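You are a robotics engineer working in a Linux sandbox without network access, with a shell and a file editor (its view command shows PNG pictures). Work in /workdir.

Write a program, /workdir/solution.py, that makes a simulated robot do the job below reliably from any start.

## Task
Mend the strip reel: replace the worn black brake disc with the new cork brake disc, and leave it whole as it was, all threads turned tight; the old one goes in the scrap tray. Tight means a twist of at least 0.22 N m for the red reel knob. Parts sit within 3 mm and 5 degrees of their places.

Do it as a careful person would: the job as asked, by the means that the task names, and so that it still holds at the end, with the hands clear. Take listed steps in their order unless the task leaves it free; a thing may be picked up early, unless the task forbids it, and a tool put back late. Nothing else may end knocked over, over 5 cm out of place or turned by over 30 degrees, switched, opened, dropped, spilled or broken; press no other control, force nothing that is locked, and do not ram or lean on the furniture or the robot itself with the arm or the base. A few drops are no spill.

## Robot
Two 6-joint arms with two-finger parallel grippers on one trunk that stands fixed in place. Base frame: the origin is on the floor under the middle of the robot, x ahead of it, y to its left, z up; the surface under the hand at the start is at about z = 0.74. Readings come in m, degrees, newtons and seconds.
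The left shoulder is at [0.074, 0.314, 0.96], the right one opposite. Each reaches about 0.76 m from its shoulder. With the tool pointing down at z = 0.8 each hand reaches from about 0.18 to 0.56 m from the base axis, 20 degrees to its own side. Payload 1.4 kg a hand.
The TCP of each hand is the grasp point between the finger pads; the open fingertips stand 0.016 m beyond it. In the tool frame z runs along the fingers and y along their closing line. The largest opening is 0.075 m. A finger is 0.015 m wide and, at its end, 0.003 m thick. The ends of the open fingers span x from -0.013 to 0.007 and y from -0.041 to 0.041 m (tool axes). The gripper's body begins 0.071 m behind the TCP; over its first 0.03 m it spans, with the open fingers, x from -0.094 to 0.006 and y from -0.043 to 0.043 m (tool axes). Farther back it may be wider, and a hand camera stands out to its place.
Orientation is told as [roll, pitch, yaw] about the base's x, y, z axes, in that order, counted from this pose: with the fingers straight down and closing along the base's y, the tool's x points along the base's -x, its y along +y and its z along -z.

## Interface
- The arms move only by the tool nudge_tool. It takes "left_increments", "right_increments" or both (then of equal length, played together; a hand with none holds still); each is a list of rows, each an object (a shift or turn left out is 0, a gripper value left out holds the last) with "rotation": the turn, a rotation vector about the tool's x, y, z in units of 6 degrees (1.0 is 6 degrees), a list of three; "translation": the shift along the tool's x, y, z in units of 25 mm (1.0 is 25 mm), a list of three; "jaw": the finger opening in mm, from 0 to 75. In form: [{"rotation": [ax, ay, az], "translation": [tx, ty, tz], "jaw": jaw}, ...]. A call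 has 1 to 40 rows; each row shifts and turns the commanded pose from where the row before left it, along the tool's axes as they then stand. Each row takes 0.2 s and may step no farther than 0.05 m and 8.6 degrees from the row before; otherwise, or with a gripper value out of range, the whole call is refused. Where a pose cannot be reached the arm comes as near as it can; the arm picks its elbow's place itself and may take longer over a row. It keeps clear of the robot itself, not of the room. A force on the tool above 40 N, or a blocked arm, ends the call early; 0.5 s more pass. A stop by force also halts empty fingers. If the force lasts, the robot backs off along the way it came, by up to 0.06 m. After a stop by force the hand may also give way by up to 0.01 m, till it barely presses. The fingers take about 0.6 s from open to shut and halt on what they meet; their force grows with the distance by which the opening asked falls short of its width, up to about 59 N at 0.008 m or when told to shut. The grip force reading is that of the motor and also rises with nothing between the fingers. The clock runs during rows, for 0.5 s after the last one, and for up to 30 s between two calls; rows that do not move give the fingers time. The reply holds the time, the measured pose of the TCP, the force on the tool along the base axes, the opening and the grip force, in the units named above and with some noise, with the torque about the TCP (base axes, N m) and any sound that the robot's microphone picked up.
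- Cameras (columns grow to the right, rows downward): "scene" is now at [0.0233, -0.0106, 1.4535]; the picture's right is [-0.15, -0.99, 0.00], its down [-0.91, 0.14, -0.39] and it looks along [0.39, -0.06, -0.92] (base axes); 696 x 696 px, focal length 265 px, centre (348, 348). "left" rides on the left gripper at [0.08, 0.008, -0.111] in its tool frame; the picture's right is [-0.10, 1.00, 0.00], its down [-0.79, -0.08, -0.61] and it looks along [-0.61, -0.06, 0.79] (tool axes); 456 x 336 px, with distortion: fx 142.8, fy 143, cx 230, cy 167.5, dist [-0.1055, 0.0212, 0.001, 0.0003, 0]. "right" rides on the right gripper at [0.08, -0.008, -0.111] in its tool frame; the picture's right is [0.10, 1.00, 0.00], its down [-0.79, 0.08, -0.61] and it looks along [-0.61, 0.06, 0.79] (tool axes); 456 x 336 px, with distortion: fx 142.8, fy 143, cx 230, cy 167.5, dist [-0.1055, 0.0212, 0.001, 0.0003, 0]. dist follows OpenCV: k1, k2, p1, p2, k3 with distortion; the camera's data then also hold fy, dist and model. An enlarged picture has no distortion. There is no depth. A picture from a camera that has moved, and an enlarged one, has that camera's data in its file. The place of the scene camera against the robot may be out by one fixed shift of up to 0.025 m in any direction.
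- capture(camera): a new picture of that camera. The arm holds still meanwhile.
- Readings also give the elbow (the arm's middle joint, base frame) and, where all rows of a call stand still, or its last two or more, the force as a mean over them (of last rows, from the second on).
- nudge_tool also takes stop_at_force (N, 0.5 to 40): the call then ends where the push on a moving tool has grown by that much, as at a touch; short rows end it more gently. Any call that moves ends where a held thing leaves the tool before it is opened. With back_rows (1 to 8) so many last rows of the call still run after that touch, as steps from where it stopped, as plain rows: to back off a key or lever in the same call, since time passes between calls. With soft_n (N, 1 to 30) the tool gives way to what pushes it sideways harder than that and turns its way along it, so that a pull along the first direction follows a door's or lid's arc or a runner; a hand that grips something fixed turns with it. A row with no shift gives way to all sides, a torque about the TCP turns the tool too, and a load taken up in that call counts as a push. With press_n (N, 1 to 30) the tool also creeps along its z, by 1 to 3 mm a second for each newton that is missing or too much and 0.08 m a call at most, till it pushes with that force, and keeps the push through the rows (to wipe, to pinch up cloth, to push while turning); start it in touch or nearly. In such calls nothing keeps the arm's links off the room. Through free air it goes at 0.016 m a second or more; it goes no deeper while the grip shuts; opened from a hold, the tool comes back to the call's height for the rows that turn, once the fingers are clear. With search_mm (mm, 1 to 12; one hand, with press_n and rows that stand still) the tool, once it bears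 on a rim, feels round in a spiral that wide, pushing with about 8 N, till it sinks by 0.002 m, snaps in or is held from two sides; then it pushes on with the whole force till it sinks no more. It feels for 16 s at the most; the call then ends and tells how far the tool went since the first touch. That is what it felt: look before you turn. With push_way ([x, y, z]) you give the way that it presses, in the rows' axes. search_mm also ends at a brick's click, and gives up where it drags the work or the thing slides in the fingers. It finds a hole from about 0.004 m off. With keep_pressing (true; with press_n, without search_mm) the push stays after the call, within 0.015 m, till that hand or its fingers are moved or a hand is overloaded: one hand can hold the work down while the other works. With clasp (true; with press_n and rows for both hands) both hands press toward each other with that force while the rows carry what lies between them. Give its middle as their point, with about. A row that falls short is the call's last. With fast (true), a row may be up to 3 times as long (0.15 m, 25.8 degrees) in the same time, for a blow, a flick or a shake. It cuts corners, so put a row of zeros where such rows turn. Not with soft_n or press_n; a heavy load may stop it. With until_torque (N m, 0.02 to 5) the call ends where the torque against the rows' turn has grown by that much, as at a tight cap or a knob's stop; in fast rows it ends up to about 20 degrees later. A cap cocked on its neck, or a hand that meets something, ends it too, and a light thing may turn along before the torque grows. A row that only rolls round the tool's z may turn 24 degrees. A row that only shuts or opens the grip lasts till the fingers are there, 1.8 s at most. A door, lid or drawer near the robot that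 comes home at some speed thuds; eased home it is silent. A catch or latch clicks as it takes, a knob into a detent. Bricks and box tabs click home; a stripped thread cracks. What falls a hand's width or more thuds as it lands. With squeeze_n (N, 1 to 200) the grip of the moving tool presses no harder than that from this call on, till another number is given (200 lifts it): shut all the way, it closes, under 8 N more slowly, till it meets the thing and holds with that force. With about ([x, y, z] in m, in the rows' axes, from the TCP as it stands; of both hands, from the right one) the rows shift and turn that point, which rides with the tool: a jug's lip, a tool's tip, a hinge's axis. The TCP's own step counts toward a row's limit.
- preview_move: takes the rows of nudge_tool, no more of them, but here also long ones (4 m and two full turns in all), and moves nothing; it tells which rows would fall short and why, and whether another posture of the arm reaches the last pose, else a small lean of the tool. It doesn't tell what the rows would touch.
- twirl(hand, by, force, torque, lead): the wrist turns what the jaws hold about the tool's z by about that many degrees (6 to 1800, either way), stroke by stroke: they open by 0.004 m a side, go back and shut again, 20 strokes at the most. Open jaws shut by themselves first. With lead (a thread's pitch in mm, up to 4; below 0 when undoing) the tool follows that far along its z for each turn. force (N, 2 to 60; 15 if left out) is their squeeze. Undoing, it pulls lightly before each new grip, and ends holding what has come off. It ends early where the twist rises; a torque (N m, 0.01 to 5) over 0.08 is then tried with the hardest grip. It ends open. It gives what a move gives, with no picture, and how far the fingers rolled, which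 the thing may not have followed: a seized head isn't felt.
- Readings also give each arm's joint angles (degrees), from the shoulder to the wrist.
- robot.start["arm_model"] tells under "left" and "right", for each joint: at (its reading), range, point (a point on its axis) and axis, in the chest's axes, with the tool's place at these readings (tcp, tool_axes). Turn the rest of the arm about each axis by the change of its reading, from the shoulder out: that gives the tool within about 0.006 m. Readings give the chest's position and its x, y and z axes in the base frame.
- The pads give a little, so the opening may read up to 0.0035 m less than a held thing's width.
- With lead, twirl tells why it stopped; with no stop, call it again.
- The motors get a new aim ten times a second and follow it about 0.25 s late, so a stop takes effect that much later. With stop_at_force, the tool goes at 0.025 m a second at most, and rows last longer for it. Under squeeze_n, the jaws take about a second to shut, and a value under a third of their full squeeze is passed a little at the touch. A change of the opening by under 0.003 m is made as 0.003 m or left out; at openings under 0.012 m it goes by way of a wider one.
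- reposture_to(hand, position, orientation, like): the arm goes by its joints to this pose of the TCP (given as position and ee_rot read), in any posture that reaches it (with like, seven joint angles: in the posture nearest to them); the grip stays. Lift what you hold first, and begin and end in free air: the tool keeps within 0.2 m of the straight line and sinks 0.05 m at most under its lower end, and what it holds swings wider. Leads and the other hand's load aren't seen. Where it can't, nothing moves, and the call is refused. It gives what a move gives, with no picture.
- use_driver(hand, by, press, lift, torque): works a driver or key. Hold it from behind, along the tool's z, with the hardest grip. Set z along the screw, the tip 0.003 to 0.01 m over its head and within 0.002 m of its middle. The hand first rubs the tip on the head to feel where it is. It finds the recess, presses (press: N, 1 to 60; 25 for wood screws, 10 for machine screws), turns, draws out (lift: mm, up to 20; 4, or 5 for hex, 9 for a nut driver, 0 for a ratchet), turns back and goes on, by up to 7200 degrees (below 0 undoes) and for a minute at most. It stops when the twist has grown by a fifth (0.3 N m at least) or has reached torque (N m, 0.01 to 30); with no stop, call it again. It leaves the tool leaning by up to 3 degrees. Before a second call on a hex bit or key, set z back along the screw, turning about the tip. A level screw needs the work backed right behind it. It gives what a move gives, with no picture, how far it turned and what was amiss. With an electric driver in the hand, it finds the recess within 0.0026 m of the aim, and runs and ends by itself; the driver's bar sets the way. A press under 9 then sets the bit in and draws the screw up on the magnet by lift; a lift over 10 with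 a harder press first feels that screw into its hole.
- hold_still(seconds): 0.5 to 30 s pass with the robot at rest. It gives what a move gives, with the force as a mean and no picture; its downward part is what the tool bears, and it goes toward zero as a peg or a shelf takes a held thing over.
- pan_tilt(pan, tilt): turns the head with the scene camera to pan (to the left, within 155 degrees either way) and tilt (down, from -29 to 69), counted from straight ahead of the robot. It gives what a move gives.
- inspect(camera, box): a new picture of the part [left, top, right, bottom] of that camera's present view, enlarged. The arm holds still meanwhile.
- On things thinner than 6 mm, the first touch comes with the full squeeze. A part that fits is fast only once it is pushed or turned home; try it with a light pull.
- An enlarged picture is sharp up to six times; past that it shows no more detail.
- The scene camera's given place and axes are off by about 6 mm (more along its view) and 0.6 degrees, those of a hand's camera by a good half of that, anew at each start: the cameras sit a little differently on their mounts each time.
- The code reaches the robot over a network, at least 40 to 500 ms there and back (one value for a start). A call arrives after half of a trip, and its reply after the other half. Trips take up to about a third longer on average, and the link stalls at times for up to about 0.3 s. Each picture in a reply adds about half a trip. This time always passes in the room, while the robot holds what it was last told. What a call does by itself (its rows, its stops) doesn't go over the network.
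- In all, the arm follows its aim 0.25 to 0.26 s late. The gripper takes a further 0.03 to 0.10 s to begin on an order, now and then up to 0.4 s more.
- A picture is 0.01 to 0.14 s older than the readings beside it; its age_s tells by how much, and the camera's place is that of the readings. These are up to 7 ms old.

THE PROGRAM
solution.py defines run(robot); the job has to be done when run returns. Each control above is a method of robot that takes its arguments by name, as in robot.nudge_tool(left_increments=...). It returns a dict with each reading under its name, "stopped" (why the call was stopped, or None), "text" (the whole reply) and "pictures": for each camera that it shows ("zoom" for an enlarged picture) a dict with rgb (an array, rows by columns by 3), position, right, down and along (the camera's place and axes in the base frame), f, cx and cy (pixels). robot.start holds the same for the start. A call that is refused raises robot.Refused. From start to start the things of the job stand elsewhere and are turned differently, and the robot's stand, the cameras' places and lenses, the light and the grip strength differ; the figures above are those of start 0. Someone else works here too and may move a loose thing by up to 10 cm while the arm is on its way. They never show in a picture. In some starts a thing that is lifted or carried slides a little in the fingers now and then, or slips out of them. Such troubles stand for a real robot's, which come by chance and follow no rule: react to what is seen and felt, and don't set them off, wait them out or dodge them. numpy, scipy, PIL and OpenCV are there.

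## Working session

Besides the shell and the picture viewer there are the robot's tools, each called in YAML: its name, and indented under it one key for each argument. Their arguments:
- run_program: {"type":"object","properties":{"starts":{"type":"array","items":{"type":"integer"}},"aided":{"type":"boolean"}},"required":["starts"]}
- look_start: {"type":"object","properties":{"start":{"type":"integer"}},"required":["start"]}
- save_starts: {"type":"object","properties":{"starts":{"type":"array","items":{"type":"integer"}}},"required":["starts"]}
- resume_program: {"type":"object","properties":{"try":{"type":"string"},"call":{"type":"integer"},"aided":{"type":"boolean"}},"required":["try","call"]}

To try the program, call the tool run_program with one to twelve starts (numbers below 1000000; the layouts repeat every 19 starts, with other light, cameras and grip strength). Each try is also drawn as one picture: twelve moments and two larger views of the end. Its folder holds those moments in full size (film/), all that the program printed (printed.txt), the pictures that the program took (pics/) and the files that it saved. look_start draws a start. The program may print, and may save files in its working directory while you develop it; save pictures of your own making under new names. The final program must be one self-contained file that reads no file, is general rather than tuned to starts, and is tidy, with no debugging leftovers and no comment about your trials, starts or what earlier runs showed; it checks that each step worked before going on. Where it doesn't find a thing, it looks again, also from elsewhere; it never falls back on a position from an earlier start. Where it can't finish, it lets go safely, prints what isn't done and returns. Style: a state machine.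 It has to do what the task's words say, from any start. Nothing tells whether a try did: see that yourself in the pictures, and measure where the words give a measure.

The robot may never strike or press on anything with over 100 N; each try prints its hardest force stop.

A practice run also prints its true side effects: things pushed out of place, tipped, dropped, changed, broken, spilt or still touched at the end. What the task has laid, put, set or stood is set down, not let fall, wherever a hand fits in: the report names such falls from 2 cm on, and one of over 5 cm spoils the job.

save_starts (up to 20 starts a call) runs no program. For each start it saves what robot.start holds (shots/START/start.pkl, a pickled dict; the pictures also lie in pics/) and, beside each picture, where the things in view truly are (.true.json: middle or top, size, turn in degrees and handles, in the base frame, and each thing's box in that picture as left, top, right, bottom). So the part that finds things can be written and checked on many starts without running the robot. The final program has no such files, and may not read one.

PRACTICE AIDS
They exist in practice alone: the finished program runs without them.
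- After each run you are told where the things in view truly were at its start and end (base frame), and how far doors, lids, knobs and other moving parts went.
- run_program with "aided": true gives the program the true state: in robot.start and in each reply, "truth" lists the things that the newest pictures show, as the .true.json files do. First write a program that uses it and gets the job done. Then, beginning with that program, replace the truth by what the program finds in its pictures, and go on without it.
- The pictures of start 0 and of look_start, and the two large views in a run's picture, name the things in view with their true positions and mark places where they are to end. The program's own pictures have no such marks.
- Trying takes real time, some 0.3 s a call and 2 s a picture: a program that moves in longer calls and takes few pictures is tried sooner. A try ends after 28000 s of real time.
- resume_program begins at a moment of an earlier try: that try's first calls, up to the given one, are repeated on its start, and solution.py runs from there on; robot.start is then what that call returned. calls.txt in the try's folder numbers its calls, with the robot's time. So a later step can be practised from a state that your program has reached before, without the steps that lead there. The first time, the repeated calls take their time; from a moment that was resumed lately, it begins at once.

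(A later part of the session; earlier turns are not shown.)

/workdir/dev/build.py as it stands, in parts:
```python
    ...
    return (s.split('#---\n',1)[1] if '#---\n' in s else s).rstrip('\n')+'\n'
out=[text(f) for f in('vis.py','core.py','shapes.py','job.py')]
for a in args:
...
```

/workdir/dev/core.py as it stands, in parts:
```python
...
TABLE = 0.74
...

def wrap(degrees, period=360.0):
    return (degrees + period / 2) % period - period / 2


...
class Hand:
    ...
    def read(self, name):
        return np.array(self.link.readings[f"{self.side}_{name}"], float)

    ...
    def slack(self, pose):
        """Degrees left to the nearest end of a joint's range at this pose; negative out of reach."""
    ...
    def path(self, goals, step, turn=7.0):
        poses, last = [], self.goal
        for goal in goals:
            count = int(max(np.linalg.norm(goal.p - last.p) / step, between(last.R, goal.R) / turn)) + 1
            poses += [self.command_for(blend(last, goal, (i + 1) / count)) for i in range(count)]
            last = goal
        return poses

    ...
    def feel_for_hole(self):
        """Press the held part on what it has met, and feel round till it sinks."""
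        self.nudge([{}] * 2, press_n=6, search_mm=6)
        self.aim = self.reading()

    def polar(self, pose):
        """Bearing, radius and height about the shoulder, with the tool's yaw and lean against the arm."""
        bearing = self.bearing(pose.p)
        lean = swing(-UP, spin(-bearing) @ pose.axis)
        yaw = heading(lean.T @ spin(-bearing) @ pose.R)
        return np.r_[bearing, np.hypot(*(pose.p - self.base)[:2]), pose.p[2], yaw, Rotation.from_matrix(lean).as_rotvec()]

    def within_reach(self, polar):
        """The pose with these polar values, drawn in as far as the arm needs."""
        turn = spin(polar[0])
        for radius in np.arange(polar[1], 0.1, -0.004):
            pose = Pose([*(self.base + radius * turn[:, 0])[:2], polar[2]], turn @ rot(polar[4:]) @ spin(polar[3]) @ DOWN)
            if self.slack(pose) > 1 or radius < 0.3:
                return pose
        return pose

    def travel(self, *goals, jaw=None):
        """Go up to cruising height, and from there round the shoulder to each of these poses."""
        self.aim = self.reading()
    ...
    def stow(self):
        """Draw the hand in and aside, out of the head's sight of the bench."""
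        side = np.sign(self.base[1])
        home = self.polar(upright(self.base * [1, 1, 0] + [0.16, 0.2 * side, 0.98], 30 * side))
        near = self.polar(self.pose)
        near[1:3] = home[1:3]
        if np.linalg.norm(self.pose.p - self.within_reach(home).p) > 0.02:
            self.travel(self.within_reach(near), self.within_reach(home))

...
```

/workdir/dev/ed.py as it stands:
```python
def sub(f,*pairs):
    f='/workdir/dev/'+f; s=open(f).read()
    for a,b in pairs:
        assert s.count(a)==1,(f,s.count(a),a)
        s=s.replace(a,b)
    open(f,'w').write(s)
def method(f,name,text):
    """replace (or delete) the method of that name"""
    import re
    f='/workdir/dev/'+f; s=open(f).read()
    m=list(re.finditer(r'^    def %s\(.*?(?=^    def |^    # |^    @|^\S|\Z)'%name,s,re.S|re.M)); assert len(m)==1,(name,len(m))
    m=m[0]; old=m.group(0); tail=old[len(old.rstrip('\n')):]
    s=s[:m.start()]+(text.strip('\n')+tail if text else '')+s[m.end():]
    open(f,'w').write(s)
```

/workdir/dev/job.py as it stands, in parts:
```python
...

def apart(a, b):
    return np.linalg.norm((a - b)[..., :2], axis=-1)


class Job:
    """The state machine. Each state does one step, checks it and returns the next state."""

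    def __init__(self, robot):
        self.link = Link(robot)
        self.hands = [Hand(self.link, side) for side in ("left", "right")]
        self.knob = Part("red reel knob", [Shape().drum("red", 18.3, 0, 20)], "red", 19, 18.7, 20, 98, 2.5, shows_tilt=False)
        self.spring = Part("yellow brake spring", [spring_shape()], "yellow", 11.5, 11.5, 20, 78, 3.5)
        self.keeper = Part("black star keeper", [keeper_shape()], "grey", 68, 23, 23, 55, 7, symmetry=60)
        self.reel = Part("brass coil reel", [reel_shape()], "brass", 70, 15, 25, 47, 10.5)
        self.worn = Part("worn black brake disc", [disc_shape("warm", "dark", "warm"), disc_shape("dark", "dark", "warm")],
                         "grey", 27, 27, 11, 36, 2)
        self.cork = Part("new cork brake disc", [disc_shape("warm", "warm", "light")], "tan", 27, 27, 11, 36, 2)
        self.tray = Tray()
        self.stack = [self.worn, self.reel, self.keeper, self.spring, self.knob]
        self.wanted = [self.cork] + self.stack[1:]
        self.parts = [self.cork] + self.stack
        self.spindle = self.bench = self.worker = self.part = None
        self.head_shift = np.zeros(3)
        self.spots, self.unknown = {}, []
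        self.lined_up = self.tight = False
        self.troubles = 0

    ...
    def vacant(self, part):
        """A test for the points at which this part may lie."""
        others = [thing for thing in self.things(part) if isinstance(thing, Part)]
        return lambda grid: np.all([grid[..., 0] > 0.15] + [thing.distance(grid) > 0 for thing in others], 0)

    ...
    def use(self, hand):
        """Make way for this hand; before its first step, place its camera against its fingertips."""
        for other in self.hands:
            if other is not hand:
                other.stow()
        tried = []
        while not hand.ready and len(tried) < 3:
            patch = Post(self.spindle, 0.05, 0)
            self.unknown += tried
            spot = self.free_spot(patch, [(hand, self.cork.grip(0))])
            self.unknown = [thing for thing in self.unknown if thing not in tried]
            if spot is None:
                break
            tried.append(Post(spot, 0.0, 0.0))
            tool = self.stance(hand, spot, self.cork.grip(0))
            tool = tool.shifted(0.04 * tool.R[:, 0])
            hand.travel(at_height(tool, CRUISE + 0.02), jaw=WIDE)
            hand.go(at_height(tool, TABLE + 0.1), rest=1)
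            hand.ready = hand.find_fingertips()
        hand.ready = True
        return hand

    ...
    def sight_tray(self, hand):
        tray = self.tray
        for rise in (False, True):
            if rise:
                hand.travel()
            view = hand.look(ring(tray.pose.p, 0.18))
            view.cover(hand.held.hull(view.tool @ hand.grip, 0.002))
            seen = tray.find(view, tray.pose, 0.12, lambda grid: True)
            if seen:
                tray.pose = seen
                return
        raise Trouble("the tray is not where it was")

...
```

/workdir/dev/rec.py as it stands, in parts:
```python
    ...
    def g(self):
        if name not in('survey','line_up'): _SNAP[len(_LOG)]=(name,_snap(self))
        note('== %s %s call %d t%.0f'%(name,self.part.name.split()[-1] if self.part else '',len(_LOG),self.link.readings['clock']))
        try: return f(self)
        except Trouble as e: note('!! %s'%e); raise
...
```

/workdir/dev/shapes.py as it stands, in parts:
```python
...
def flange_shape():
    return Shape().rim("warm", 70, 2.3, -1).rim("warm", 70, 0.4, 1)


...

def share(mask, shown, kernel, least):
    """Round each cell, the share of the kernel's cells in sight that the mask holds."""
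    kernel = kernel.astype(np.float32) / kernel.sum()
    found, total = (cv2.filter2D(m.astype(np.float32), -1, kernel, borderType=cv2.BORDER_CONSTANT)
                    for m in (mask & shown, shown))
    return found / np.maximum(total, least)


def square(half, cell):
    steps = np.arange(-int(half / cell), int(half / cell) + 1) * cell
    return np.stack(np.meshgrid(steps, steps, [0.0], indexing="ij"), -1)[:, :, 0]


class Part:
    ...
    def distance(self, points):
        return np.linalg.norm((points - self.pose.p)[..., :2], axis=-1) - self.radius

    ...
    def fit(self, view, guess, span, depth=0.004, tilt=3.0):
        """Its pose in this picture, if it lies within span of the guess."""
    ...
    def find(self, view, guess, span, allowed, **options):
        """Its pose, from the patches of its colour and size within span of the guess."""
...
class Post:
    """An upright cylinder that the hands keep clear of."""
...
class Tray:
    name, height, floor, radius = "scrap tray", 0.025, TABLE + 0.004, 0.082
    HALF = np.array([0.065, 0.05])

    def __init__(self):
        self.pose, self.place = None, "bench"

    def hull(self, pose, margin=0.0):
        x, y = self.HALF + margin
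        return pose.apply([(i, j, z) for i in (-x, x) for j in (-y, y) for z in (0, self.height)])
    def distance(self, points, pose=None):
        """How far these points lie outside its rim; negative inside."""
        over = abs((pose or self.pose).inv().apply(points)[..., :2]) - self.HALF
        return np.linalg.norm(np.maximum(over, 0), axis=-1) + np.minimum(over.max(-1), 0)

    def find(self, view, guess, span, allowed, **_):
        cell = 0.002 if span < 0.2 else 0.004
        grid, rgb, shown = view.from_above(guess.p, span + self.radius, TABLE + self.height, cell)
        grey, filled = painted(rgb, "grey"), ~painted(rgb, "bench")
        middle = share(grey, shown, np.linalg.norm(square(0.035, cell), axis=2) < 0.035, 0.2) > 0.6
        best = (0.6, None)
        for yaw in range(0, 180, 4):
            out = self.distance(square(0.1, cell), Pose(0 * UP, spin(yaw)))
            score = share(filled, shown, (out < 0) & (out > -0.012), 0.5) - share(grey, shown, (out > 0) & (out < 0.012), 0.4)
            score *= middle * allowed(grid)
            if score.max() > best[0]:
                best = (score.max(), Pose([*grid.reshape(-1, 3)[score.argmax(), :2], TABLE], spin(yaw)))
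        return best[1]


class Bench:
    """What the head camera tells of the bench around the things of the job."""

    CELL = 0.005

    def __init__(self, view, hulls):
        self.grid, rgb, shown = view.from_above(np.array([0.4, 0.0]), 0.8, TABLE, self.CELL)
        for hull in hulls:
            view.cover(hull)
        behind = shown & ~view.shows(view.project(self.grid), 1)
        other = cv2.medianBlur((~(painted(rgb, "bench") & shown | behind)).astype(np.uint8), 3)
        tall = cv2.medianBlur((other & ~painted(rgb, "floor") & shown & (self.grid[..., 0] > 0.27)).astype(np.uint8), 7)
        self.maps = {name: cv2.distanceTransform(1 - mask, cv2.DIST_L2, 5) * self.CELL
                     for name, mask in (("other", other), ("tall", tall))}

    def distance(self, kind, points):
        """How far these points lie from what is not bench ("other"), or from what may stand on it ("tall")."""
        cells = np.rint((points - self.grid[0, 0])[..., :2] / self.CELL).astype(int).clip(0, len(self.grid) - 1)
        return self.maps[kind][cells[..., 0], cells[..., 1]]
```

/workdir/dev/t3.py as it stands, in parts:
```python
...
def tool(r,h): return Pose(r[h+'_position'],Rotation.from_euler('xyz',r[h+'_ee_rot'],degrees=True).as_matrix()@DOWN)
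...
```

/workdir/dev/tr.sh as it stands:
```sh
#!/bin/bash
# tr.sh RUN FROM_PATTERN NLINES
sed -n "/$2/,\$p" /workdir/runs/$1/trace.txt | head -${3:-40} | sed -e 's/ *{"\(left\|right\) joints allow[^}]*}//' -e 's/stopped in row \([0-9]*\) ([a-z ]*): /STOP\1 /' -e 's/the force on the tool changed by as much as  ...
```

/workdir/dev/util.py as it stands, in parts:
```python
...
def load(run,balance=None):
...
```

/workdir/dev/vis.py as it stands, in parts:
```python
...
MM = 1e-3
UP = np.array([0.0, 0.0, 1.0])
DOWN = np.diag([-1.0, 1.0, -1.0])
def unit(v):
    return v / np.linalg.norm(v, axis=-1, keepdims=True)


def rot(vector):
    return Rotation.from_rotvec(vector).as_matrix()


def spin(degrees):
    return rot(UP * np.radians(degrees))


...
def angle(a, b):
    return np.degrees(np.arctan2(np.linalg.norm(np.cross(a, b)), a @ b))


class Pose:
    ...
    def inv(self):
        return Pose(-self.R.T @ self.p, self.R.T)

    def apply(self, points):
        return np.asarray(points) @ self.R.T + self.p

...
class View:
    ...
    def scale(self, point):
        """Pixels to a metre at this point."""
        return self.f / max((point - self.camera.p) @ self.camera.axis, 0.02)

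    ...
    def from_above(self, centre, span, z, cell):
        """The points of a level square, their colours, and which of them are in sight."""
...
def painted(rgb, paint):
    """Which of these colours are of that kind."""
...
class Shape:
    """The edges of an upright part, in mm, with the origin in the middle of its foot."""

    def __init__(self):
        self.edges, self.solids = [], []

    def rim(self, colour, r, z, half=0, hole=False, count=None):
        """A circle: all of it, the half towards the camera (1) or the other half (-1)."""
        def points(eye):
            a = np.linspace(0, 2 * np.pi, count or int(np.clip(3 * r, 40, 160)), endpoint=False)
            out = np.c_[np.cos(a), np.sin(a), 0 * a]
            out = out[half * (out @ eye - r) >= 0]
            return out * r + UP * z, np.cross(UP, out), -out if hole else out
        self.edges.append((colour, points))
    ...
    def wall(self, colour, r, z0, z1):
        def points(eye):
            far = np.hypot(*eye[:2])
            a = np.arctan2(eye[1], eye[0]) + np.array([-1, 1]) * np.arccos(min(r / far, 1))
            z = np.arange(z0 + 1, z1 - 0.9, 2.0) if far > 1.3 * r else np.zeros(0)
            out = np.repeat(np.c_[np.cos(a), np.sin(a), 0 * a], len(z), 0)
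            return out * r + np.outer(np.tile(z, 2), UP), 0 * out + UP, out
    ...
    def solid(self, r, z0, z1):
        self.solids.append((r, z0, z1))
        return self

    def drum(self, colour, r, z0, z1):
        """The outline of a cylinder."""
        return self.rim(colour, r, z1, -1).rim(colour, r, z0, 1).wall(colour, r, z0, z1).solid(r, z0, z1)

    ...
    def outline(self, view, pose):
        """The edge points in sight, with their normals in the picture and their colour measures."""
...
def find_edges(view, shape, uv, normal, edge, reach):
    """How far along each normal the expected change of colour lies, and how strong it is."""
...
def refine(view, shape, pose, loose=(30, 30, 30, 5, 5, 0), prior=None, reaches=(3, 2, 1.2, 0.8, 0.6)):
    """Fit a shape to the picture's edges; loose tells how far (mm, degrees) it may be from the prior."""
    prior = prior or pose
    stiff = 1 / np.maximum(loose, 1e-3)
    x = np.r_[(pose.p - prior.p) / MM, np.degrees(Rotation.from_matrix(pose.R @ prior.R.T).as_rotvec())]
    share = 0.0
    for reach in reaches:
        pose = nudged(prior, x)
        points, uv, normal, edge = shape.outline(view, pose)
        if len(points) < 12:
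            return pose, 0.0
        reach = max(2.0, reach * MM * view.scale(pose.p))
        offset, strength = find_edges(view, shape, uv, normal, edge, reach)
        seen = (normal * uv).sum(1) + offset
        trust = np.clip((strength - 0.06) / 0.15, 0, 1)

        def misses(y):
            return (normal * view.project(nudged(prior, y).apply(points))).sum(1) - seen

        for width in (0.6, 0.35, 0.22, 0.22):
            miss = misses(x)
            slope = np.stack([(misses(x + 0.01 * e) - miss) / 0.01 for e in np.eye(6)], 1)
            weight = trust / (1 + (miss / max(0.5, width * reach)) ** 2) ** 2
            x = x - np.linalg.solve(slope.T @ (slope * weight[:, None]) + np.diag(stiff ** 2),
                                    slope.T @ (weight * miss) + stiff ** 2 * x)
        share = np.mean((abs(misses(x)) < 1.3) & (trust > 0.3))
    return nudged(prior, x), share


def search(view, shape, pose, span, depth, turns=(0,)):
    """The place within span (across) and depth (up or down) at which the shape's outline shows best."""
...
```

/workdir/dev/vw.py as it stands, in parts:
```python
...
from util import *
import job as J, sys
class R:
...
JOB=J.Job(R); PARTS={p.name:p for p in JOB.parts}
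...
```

View /workdir/v/a.png

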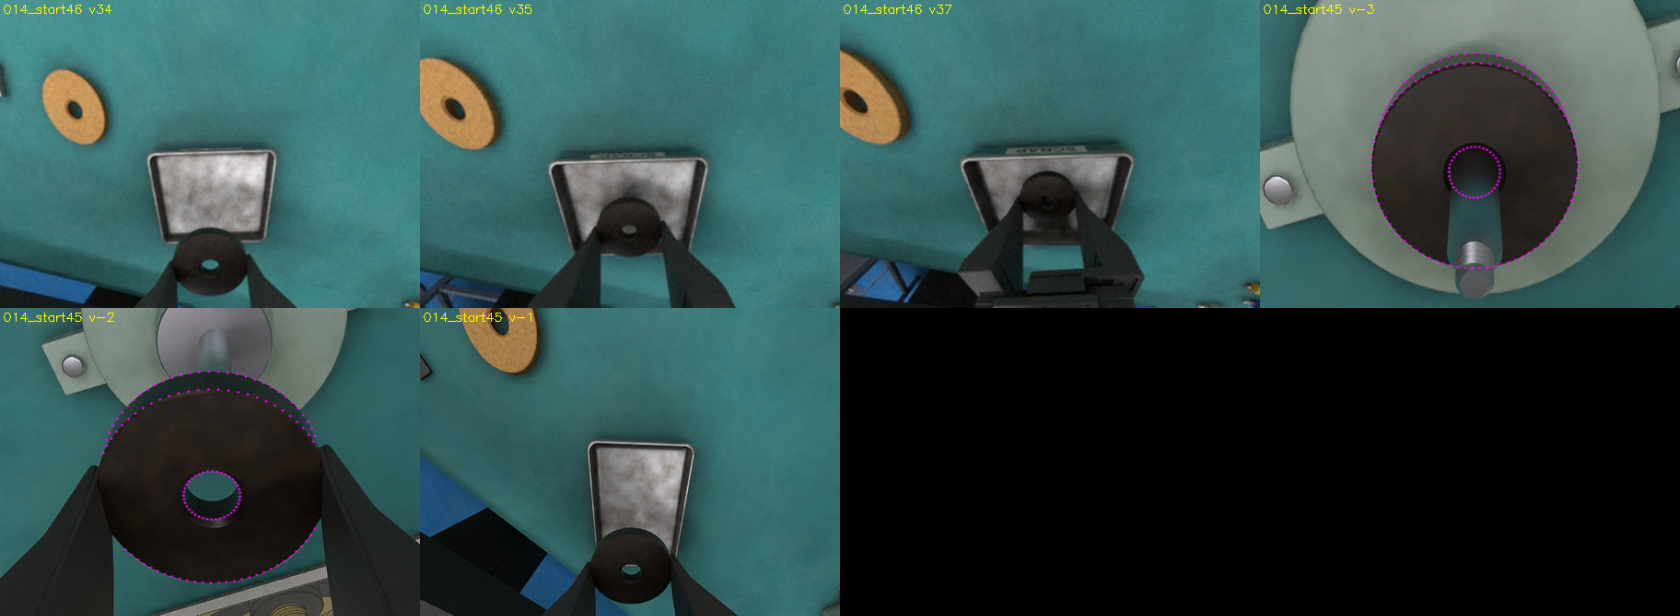

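```bash
cd /workdir/dev; cat > t22.py <<'EOF'
from vw import *
from job import *
import glob,os
rows=[]
for run in sorted(os.listdir('../runs')):
    if not run.startswith(('011','014')): continue
    log,V=load(run)
    hv=[v for v in V if v.name!='scene'][2:7]
    for v in hv:
        fl=flange_shape().solid(19,51,71).solid(23,8,31)
        c=v.tool.p.copy(); c[2]=.787
        p,q=refine(v,fl,search(v,fl,Pose(c),.02,.008))
        if q<.8: continue
        k=p@Pose([0,0,.051])
        S=Shape().rim('red',18,19.5,-1).rim('red',18,0.5,1).wall('red',18,0,20).solid(18,0,20)
        pts,uv,n,e=S.outline(v,k); sc=v.scale(k.p)*MM
        off,st=find_edges(v,S,uv,n,e,2*sc)
        eye=k.inv().apply(v.camera.p); d=unit(eye[:2]); ca=pts[:,:2]@d/.018
        rows.append([np.median(off[(e==0)&(ca<-.7)])/sc,np.median(off[(e==0)&(ca>-.4)])/sc,np.median(off[(e==1)&(ca>.7)])/sc,np.median(off[(e==1)&(ca<.7)])/sc,np.median(off[e==2])/sc,sc,angle(eye,UP)])
rows=np.array(rows); print(len(rows),np.nanmedian(rows,0),np.nanstd(rows,0))
EOF
python3 t22.py 2>/dev/null
```

```text
78 [-0.27 -0.08  0.36  0.3   0.25  2.16 26.39] [0.19 0.18 0.22 0.22 0.45 0.12 1.62]
```

```bash
cd /workdir/dev; cat > scan.py <<'EOF'
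# scan.py PREFIX... : odd events in traces
import sys,os,re,numpy as np
for run in sorted(os.listdir('../runs')):
    if not run.startswith(tuple(sys.argv[1:])) or not os.path.exists(f'../runs/{run}/trace.txt'): continue
    state='';w=75;grip=0;out=[]
    for l in open(f'../runs/{run}/trace.txt'):
        if l.startswith('=='): state=' '.join(l.split()[1:3])
        m=re.search(r'#(\d+).* w ([\d.]+) ([\d.]+) (.*)',l)
        if m:
            call=m[1]; w=float(m[2]); grip=float(m[3]); rest=re.sub(r'\{"(left|right) joints allow[^}]*\}','',m[4]).strip()
            if rest and 'force on the tool changed by as much' not in rest and 'the torque grew by' not in rest: out.append(f'#{call} {state}: {rest[:150]}')
            if 'search_mm' in l: out.append(f'#{call} {state}: SEARCH')
        m=re.search(r'fit v(\d+) (\w+) \[.*?\] d \[(.*?)\] tilt \[(.*?)\]',l)
        if m and grip>8 and m[2]!='knob':
            d=np.array(m[3].split(),float); t=np.array(m[4].split(),float)
            if np.linalg.norm(d)>2.5 or np.linalg.norm(t)>3: out.append(f'#{call} {state} v{m[1]} held d {d} tilt {t}')
        elif m and state.startswith('pick_up') and np.linalg.norm(np.array(m[3].split(),float))>14: out.append(f'#{call} {state} v{m[1]} d {m[3]}')
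        if 'NONE' in l and (grip>8 or 'knob' not in l): out.append(f'#{call} {state} {" ".join(l.split()[:4])}')
        if l.startswith('!!'): out.append(f'#{call} {state} {l.strip()}')
        if 'tips' in l and 'False' in l: out.append(l.strip())
    seen=[]; [seen.append(o) for o in out if o not in seen]
    if seen: print(run,' | '.join(seen[:int(os.environ.get("N",8))]))
EOF
python3 scan.py 011 014 | grep -v XXX | sed 's/#[0-9]* [a-z_]* knob !! the red reel knob is not where it was |*//g' | cut -c1-500
```

```text
011_start0 tips left False [0. 0. 0.] | #234 pick_up disc fit v35 disc NONE | #234 pick_up disc fit v36 disc NONE | #237 pick_up disc fit v37 disc NONE | #237 pick_up disc !! the worn black brake disc is not where it was | #245 pick_up disc fit v39 disc NONE | #344 pick_up keeper fit v70 keeper NONE
011_start5 tips right False [0. 0. 0.] | #154 take_off spring v14 held d [ 0.2 -0.2  2.5] tilt [-0.2  0.9] | #297 pick_up keeper v51 held d [1.4 2.3 1.3] tilt [ 0.5 -0.8]
014_start39  tips right False [0. 0. 0.] | #368 start_thread knob !! the knob's thread has not caught
014_start40       #375 pick_up knob !! the red reel knob is not where it was
014_start41 #205 park disc v29 held d [-1.9  3.   0.1] tilt [-1.5  1.4] | #304 pick_up keeper v57 held d [ 0.9  0.1 -3.2] tilt [ 0.9 -1. ]
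014_start42 #309 pick_up spring fit v62 spring NONE
014_start44 #221 pick_up disc v36 d 13.  16.5  0.1 | #244 pick_up disc fit v42 disc NONE | #347 pick_up knob !! the red reel knob is not where it was
014_start45  #214 park disc !! the tray is out of reach
014_start46  #206 park disc !! the tray is out of reach
014_start47 #235 pick_up disc v40 d -1.1 15.7  0.1 | #330 pick_up knob !! the red reel knob is not where it was
014_start48 tips left False [0. 0. 0.] |  #242 pick_up disc v43 held d [ 2.6 -0.5  2.2] tilt [-0.1  0.2] | #290 put_on reel v57 held d [ 0.6 -0.4 -5.5] tilt [-1.8  1.3] |    #392 pick_up knob !! the red reel knob is not where it was
014_start49 tips left False [0. 0. 0.] | #316 pick_up spring fit v64 spring NONE
014_start52 #584 pick_up knob !! the red reel knob is not where it was
014_start55 tips left False [0. 0. 0.] | #235 pick_up disc: {'right hand out of reach, approached as far as the arm can': 'row 9 (row 9: joint 4 at its end (1 is at the shoulder); short by 0.023 m and 0.0 degre | #235 pick_up disc !! the right hand was stopped on its way: out of reach | #238 pick_up disc: {'right hand out of reach, approached as far as the arm can': 'row 2 (row 2: joint 4 at its end (1 is at the shoulder); short by 0.018 m and 0.0 degre | #238 pick_up disc !! the right hand was 
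```

```bash
cd /workdir/dev; ./tr.sh 014_start48 '== pick_up reel' 40 | grep -A14 'squeeze'; ./tr.sh 014_start41 '== park disc' 8; ./tr.sh 014_start44 '#243' 8; python3 vw.py 011_start0:1,70 011_start5:1 014_start39:1 014_start48:1,57 014_start49:1,64 014_start55:1 014_start42:62 014_start44:42 014_start41:29
```

```text
 #287 t548 l n2 {'squeeze_n': 30} p [363.9 308.5 766. ] yaw 1.5 F [-0.5, -0.5, -0.2] Tz 0.02 w 27.6 29.9 
 #288 t552 l n17 p [364.8 307.1 884.2] yaw 1.4 F [0.7, 0.1, -3.9] Tz -0.01 w 27.6 29.7 
 fit v56 reel [363.4 307.1 857.7] d [-0.4 0. -0. ] tilt [-0.2 -0.3] yaw 19 true [363. 314. 856.5] -65.0 0
== put_on reel call 289 t552
 #290 t555 l n8 p [480.4 171.4 890.6] yaw -17.2 F [-1.4, -0.1, -4.2] Tz 0.0 w 27.6 29.6 
 fit v57 reel [479.2 171.6 859. ] d [ 0.6 -0.4 -5.5] tilt [-1.8 1.3] yaw -0 true [478. 178. 858.5] -85.0 2
 spindle v58 None
 #293 t556 l n2 p [479.1 171.7 885.3] yaw -17.2 F [-1.1, 0.2, -3.4] Tz 0.01 w 27.6 29.3 
 #294 t558 l n2 p [481.6 172.2 884.7] yaw -17.1 F [-1.5, 0.9, -4.7] Tz 0.0 w 27.6 29.0 
 #295 t559 l n2 p [479.8 172.6 882.7] yaw -17.1 F [1.7, 0.1, -3.9] Tz -0.01 w 27.6 29.2 
 #296 t564 l n25 sf7 p [479.2 173.7 818.3] yaw -17.0 F [0.3, -0.6, 1.0] Tz -0.02 w 27.6 29.2 STOP25 force
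 #297 t566 l n2 p [479.2 173.5 818.4] yaw -17.0 F [-0.5, -0.6, -0.3] Tz 0.0 w 47.5 0.1 
 #298 t568 l n6 p [479.6 173.3 861.2] yaw -17.1 F [-0.3, -0.3, 0.4] Tz 0.04 w 47.5 0.1 
 #299 t568 l n1 p [477.8 173.9 886.8] yaw -17.1 F [-1.4, 0.3, -1.1] Tz -0.03 w 47.5 0.0 
 fit v59 reel [477.7 174. 787.7] d [ 0.5 -0.2 0.7] tilt [-0. 0.] yaw 0 true [477. 181. 786.5] -84.0 0
--
 #313 t586 l n2 {'squeeze_n': 30} p [450.4 457.6 762.2] yaw 22.0 F [-1.1, 0.7, 0.2] Tz -0.01 w 43.6 26.6 
 #314 t591 l n17 p [451.1 458.8 884.2] yaw 22.1 F [-0.3, 0.2, -1.4] Tz 0.06 w 43.6 26.8 
== park disc call 203 t456
 #204 t459 l n7 p [251.3 30.9 888.5] yaw -54.8 F [0.4, -0.4, -0.2] Tz 0.0 w 51.4 27.9 
 #205 t461 l n5 p [250.4 30.2 793.4] yaw -54.8 F [-0.2, 0.5, 0.9] Tz 0.04 w 51.4 27.9 
 fit v29 disc [248.3 33. 775.9] d [-1.9 3. 0.1] tilt [-1.5 1.4] yaw -20 true [250. 37. 773.5] -102.0 2
 #207 t463 l n2 p [252.7 28.5 786.8] yaw -54.7 F [-0.9, 0.6, 0.5] Tz 0.01 w 51.4 27.9 
 #208 t466 l n15 sf4 p [252.3 29.8 760.9] yaw -54.6 F [-0.1, -0.6, 0.8] Tz 0.0 w 51.4 28.0 STOP11 force
 #209 t468 l n2 p [252.1 29.8 761. ] yaw -54.7 F [-0.7, 0.4, 0.2] Tz 0.0 w 72.4 0.0 
 #210 t470 l n6 p [252.2 30.2 803.7] yaw -54.7 F [0.1, -1.4, -0.2] Tz 0.01 w 72.4 0.1 
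 #243 t465 r n38 p [ 218.3 -499.8 981. ] yaw -30.3 F [-0.8, 0.5, 0.1] Tz -0.02 w 72.1 0.0 
 #244 t471 l n25 p [422.7 -8.6 887. ] yaw -70.2 F [-1.7, 1.4, -0.6] Tz 0.0 w 71.6 0.1 
 fit v42 disc NONE true [422. -20. 739.5] 118.0 0
 fit v43 disc [421.6 -24.4 742.3] d [-2.3 3.1 2.3] tilt [-0.1 0.8] yaw 18 true [422. -20. 739.5] 118.0 0
 fit v44 disc [421.5 -24.2 742.6] d [-0.1 0.2 2.6] tilt [0.3 0.5] yaw 18 true [422. -20. 739.5] 118.0 0
== pick_up disc call 247 t471
 #248 t473 l n7 p [418.8 -20.6 889.1] yaw -102.0 F [-1.3, 2.6, -0.5] Tz -0.01 w 71.6 0.0 
 fit v45 disc [420.7 -26.4 741.5] d [-0.8 -2.3 1.5] tilt [0.3 0.6] yaw 18 true [422. -20. 739.5] 118.0 0
```

View /workdir/v/a.png

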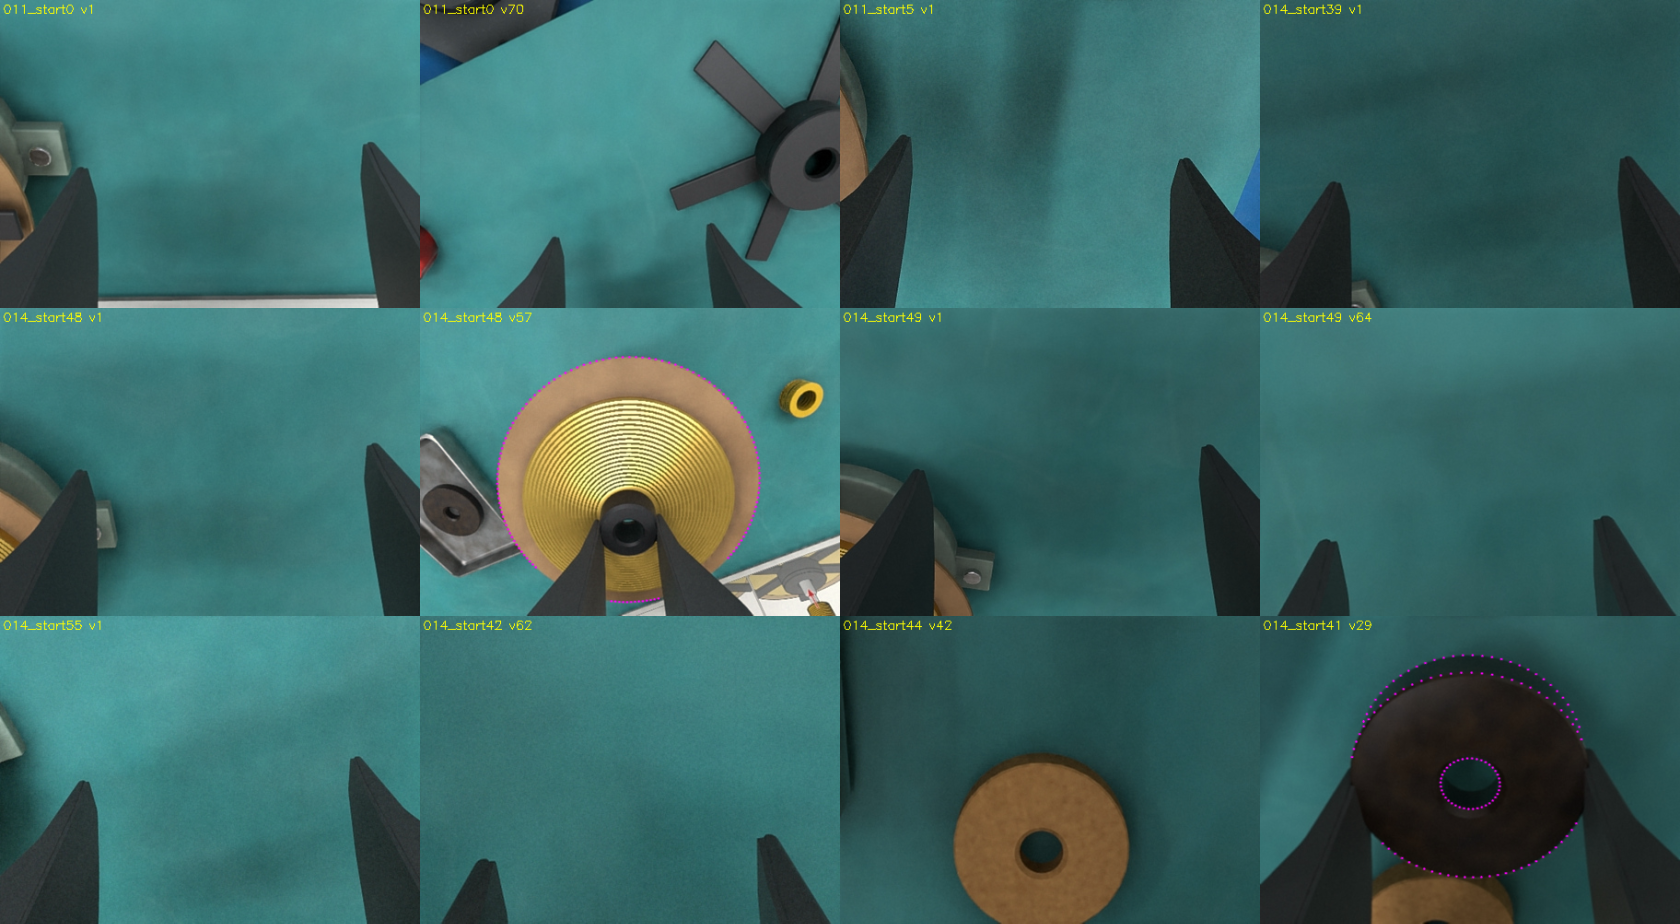

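```bash
cd /workdir/dev; python3 - <<'EOF'
from ed import *
sub('vis.py',('''    """The edges of an upright part, in mm, with the origin in the middle of its foot."""

    def __init__(self):
        self.edges, self.solids = [], []
''','''    """The edges of an upright part, in mm, with the origin in the middle of its foot; rough is how far they stray."""

    def __init__(self, rough=0.0):
        self.edges, self.solids, self.rough = [], [], rough
'''),
('''    share = 0.0
    for reach in reaches:''','''    share = 0.0
    rough = shape.rough * MM * view.scale(pose.p)
    for reach in reaches:'''),
('reach = max(2.0, reach * MM * view.scale(pose.p))','reach = max(2.0, 2 * rough, reach * MM * view.scale(pose.p))'),
('max(0.5, width * reach)','max(0.5, 1.5 * rough, width * reach)'),
('(abs(misses(x)) < 1.3)','(abs(misses(x)) < max(1.3, rough))'))
sub('shapes.py',('''def share(''','''def knob_shape():
    return Shape(rough=0.9).rim("red", 17.7, 19.5, -1).rim("red", 18.2, 0.5, 1).wall("red", 18.1, 0, 20).solid(18, 0, 20)


def share('''))
sub('job.py',('[Shape().drum("red", 18.3, 0, 20)]','[knob_shape()]'))
s=open('shapes.py').read()
a=s.index('    def find(self, view, guess, span, allowed, **_):'); b=s.index('\n\nclass Bench')
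s=s[:a]+'''    def find(self, view, guess, span, allowed, **_):
        """Its pose, as that of a steel-grey oblong with the bench all round it."""
        cell = 0.002 if span < 0.15 else 0.004
        grid, rgb, shown = view.from_above(guess.p, span + self.radius, TABLE + self.height, cell)
        grey, bench = painted(rgb, "grey"), painted(rgb, "bench")
        usable = allowed(grid) & (apart(grid, guess.p) < span)
        best = (0.6, None)
        for yaw in range(0, 180, 4):
            out = self.distance(square(0.1, cell), Pose(0 * UP, spin(yaw)))
            score = (share(~bench, shown, (out < 0) & (out > -0.012), 0.5) - share(grey, shown, (out > 0) & (out < 0.012), 0.4))
            score *= usable & (share(grey, shown, out < 0, 0.4) > 0.6) & (share(bench, shown, (out > 0.005) & (out < 0.03), 0.4) > 0.5)
            if score.max() > best[0]:
                best = (score.max(), Pose([*grid.reshape(-1, 3)[score.argmax(), :2], TABLE], spin(yaw)))
        return best[1]
'''+s[b:]
open('shapes.py','w').write(s)
sub('job.py',('''def apart(a, b):
    return np.linalg.norm((a - b)[..., :2], axis=-1)


''',''),('seen = tray.find(view, tray.pose, 0.12, lambda grid: True)','seen = tray.find(view, tray.pose, 0.12, self.vacant(tray))'),
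('patch = Post(self.spindle, 0.05, 0)','patch = Post(self.spindle, 0.075, 0)'))
sub('core.py',('''def wrap(''','''def apart(a, b):
    """The level distance between points."""
    return np.linalg.norm((a - b)[..., :2], axis=-1)


def wrap('''),
('''        near[1:3] = home[1:3]
''','''        near[1:3], near[4:] = home[1:3], 0
'''))
method('core.py','within_reach','''
    def within_reach(self, polar):
        """The pose with these polar values, drawn in and set upright as far as the arm needs."""
        turn = spin(polar[0])
        radii = np.arange(polar[1], min(polar[1], 0.3) - 0.001, -0.004)
        for radius, lean in [(radius, 1) for radius in radii] + [(radii[-1], lean) for lean in np.linspace(0.9, 0, 10)]:
            pose = Pose([*(self.base + radius * turn[:, 0])[:2], polar[2]], turn @ rot(lean * polar[4:]) @ spin(polar[3]) @ DOWN)
            if self.slack(pose) > 1:
                break
        return pose
''')
EOF
cat > t23.py <<'EOF'
from vw import *
from job import *
import os
knob=JOB.knob; tray=JOB.tray
def tr(log,v,name):
    t=[t for t in log[v.n-1][2].get('truth',[]) if t['name']==name and 'centre' in t]
    return t and (np.array(t[0]['centre'])-[0,0,t[0]['size'][2]/2],t[0]['yaw'])
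for run in sorted(os.listdir('../runs')):
    if not run.startswith(('011','014')): continue
    log,V=load(run); line=run; held=[]; bench=[]; n=0
    for v in V:
        if v.name=='scene' or not v.fits or v.fits[0][0]!=knob.name or len(v.fits)>1: continue
        t=tr(log,v,knob.name); g=Pose(*v.fits[0][2])
        p=knob.fit(v,g,.01,depth=.006)
        if p is None: n+=1; continue
        (held if t[0][2]>.75 else bench).append((p.p-t[0])[2]/MM)
    line+=' none %d held dz %s bench dz %.1f+-%.1f'%(n,np.round(held,1),np.mean(bench),np.std(bench))
    txt=open(f'../runs/{run}/trace.txt').read().split('== ')
    for k,b in enumerate(txt):
        if b.startswith('scrap'):
            c0=int(b.split()[3]); c1=int(txt[k+1].split('call ')[1].split()[0])
            for v in V:
                if c0<v.n<=c1 and not v.fits:
                    t=tr(log,v,'scrap tray'); p=tray.find(v,Pose(v.tool.p),.12,lambda g:g[...,0]>.15)
                    line+=' T'+('%s'%((p.p-t[0])/MM).round()[:2] if p else 'NONE')
    t=tr(log,V[0],'scrap tray'); p=tray.find(V[0],Pose([.4,0,.74]),.5,lambda g:g[...,0]>.15); line+=' S%s'%(p and ((p.p-t[0])/MM).round()[:2])
    print(line)
EOF
python3 t23.py
```

```text
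Traceback (most recent call last):
  File "/workdir/dev/t23.py", line 26, in <module>
    t=tr(log,V[0],'scrap tray'); p=tray.find(V[0],Pose([.4,0,.74]),.5,lambda g:g[...,0]>.15); line+=' S%s'%(p and ((p.p-t[0])/MM).round()[:2])
                                                                                                                        ~^^^
IndexError: list index out of range
```

```bash
cd /workdir/dev; ls -la; wc -l vis.py core.py shapes.py job.py rec.py
```

```text
total 252
drwxr-xr-x 2 agent agent  4096 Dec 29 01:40 .
drwxr-xr-x 8 agent agent  4096 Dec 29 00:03 ..
-rw-r--r-- 1 agent agent  1972 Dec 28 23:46 base0.py
-rw-r--r-- 1 agent agent   756 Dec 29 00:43 build.py
-rw-r--r-- 1 agent agent  1453 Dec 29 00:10 cal.py
-rw-r--r-- 1 agent agent 15044 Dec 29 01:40 core.py
-rw-r--r-- 1 agent agent  2535 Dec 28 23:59 e1.py
-rw-r--r-- 1 agent agent  3280 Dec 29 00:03 e2.py
-rw-r--r-- 1 agent agent  1311 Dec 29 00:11 e3.py
-rw-r--r-- 1 agent agent  1152 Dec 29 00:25 e4.py
-rw-r--r-- 1 agent agent   871 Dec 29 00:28 e5.py
-rw-r--r-- 1 agent agent   601 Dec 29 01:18 ed.py
-rw-r--r-- 1 agent agent 29240 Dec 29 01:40 job.py
-rw-r--r-- 1 agent agent  2128 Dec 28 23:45 kin0.py
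-rw-r--r-- 1 agent agent   645 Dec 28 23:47 mont.py
-rw-r--r-- 1 agent agent  5825 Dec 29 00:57 rec.py
-rw-r--r-- 1 agent agent  1633 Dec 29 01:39 scan.py
-rw-r--r-- 1 agent agent  7999 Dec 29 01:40 shapes.py
-rw-r--r-- 1 agent agent  1240 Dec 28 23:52 t1.py
-rw-r--r-- 1 agent agent   502 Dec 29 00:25 t10.py
-rw-r--r-- 1 agent agent   635 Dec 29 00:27 t11.py
-rw-r--r-- 1 agent agent   598 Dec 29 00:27 t12.py
-rw-r--r-- 1 agent agent   326 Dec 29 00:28 t13.py
-rw-r--r-- 1 agent agent   939 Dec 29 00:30 t14.py
-rw-r--r-- 1 agent agent  1338 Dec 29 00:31 t15.py
-rw-r--r-- 1 agent agent  2332 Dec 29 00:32 t16.py
-rw-r--r-- 1 agent agent  1433 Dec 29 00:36 t17.py
-rw-r--r-- 1 agent agent   987 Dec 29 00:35 t18.py
-rw-r--r-- 1 agent agent   242 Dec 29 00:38 t19.py
-rw-r--r-- 1 agent agent  1804 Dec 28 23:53 t2.py
-rw-r--r-- 1 agent agent   268 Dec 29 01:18 t20.py
-rw-r--r-- 1 agent agent   527 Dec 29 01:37 t21.py
-rw-r--r-- 1 agent agent   985 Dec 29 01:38 t22.py
-rw-r--r-- 1 agent agent  1435 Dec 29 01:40 t23.py
-rw-r--r-- 1 agent agent  2499 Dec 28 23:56 t3.py
-rw-r--r-- 1 agent agent   141 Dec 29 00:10 t4.py
-rw-r--r-- 1 agent agent  1620 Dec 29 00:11 t5.py
-rw-r--r-- 1 agent agent   901 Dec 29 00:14 t6.py
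-rw-r--r-- 1 agent agent   600 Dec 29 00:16 t7.py
-rw-r--r-- 1 agent agent  1149 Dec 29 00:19 t8.py
-rw-r--r-- 1 agent agent   911 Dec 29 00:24 t9.py
-rw-r--r-- 1 agent agent   869 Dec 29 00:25 t9b.py
-rw-r--r-- 1 agent agent   977 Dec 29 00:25 t9c.py
-rwxr-xr-x 1 agent agent   362 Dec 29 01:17 tr.sh
-rw-r--r-- 1 agent agent  1883 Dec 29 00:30 util.py
-rw-r--r-- 1 agent agent 13771 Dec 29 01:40 vis.py
-rw-r--r-- 1 agent agent   758 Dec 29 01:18 vw.py
-rw-r--r-- 1 agent agent   700 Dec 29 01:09 x1.py
  308 vis.py
  330 core.py
  172 shapes.py
  618 job.py
   92 rec.py
 1520 total
```

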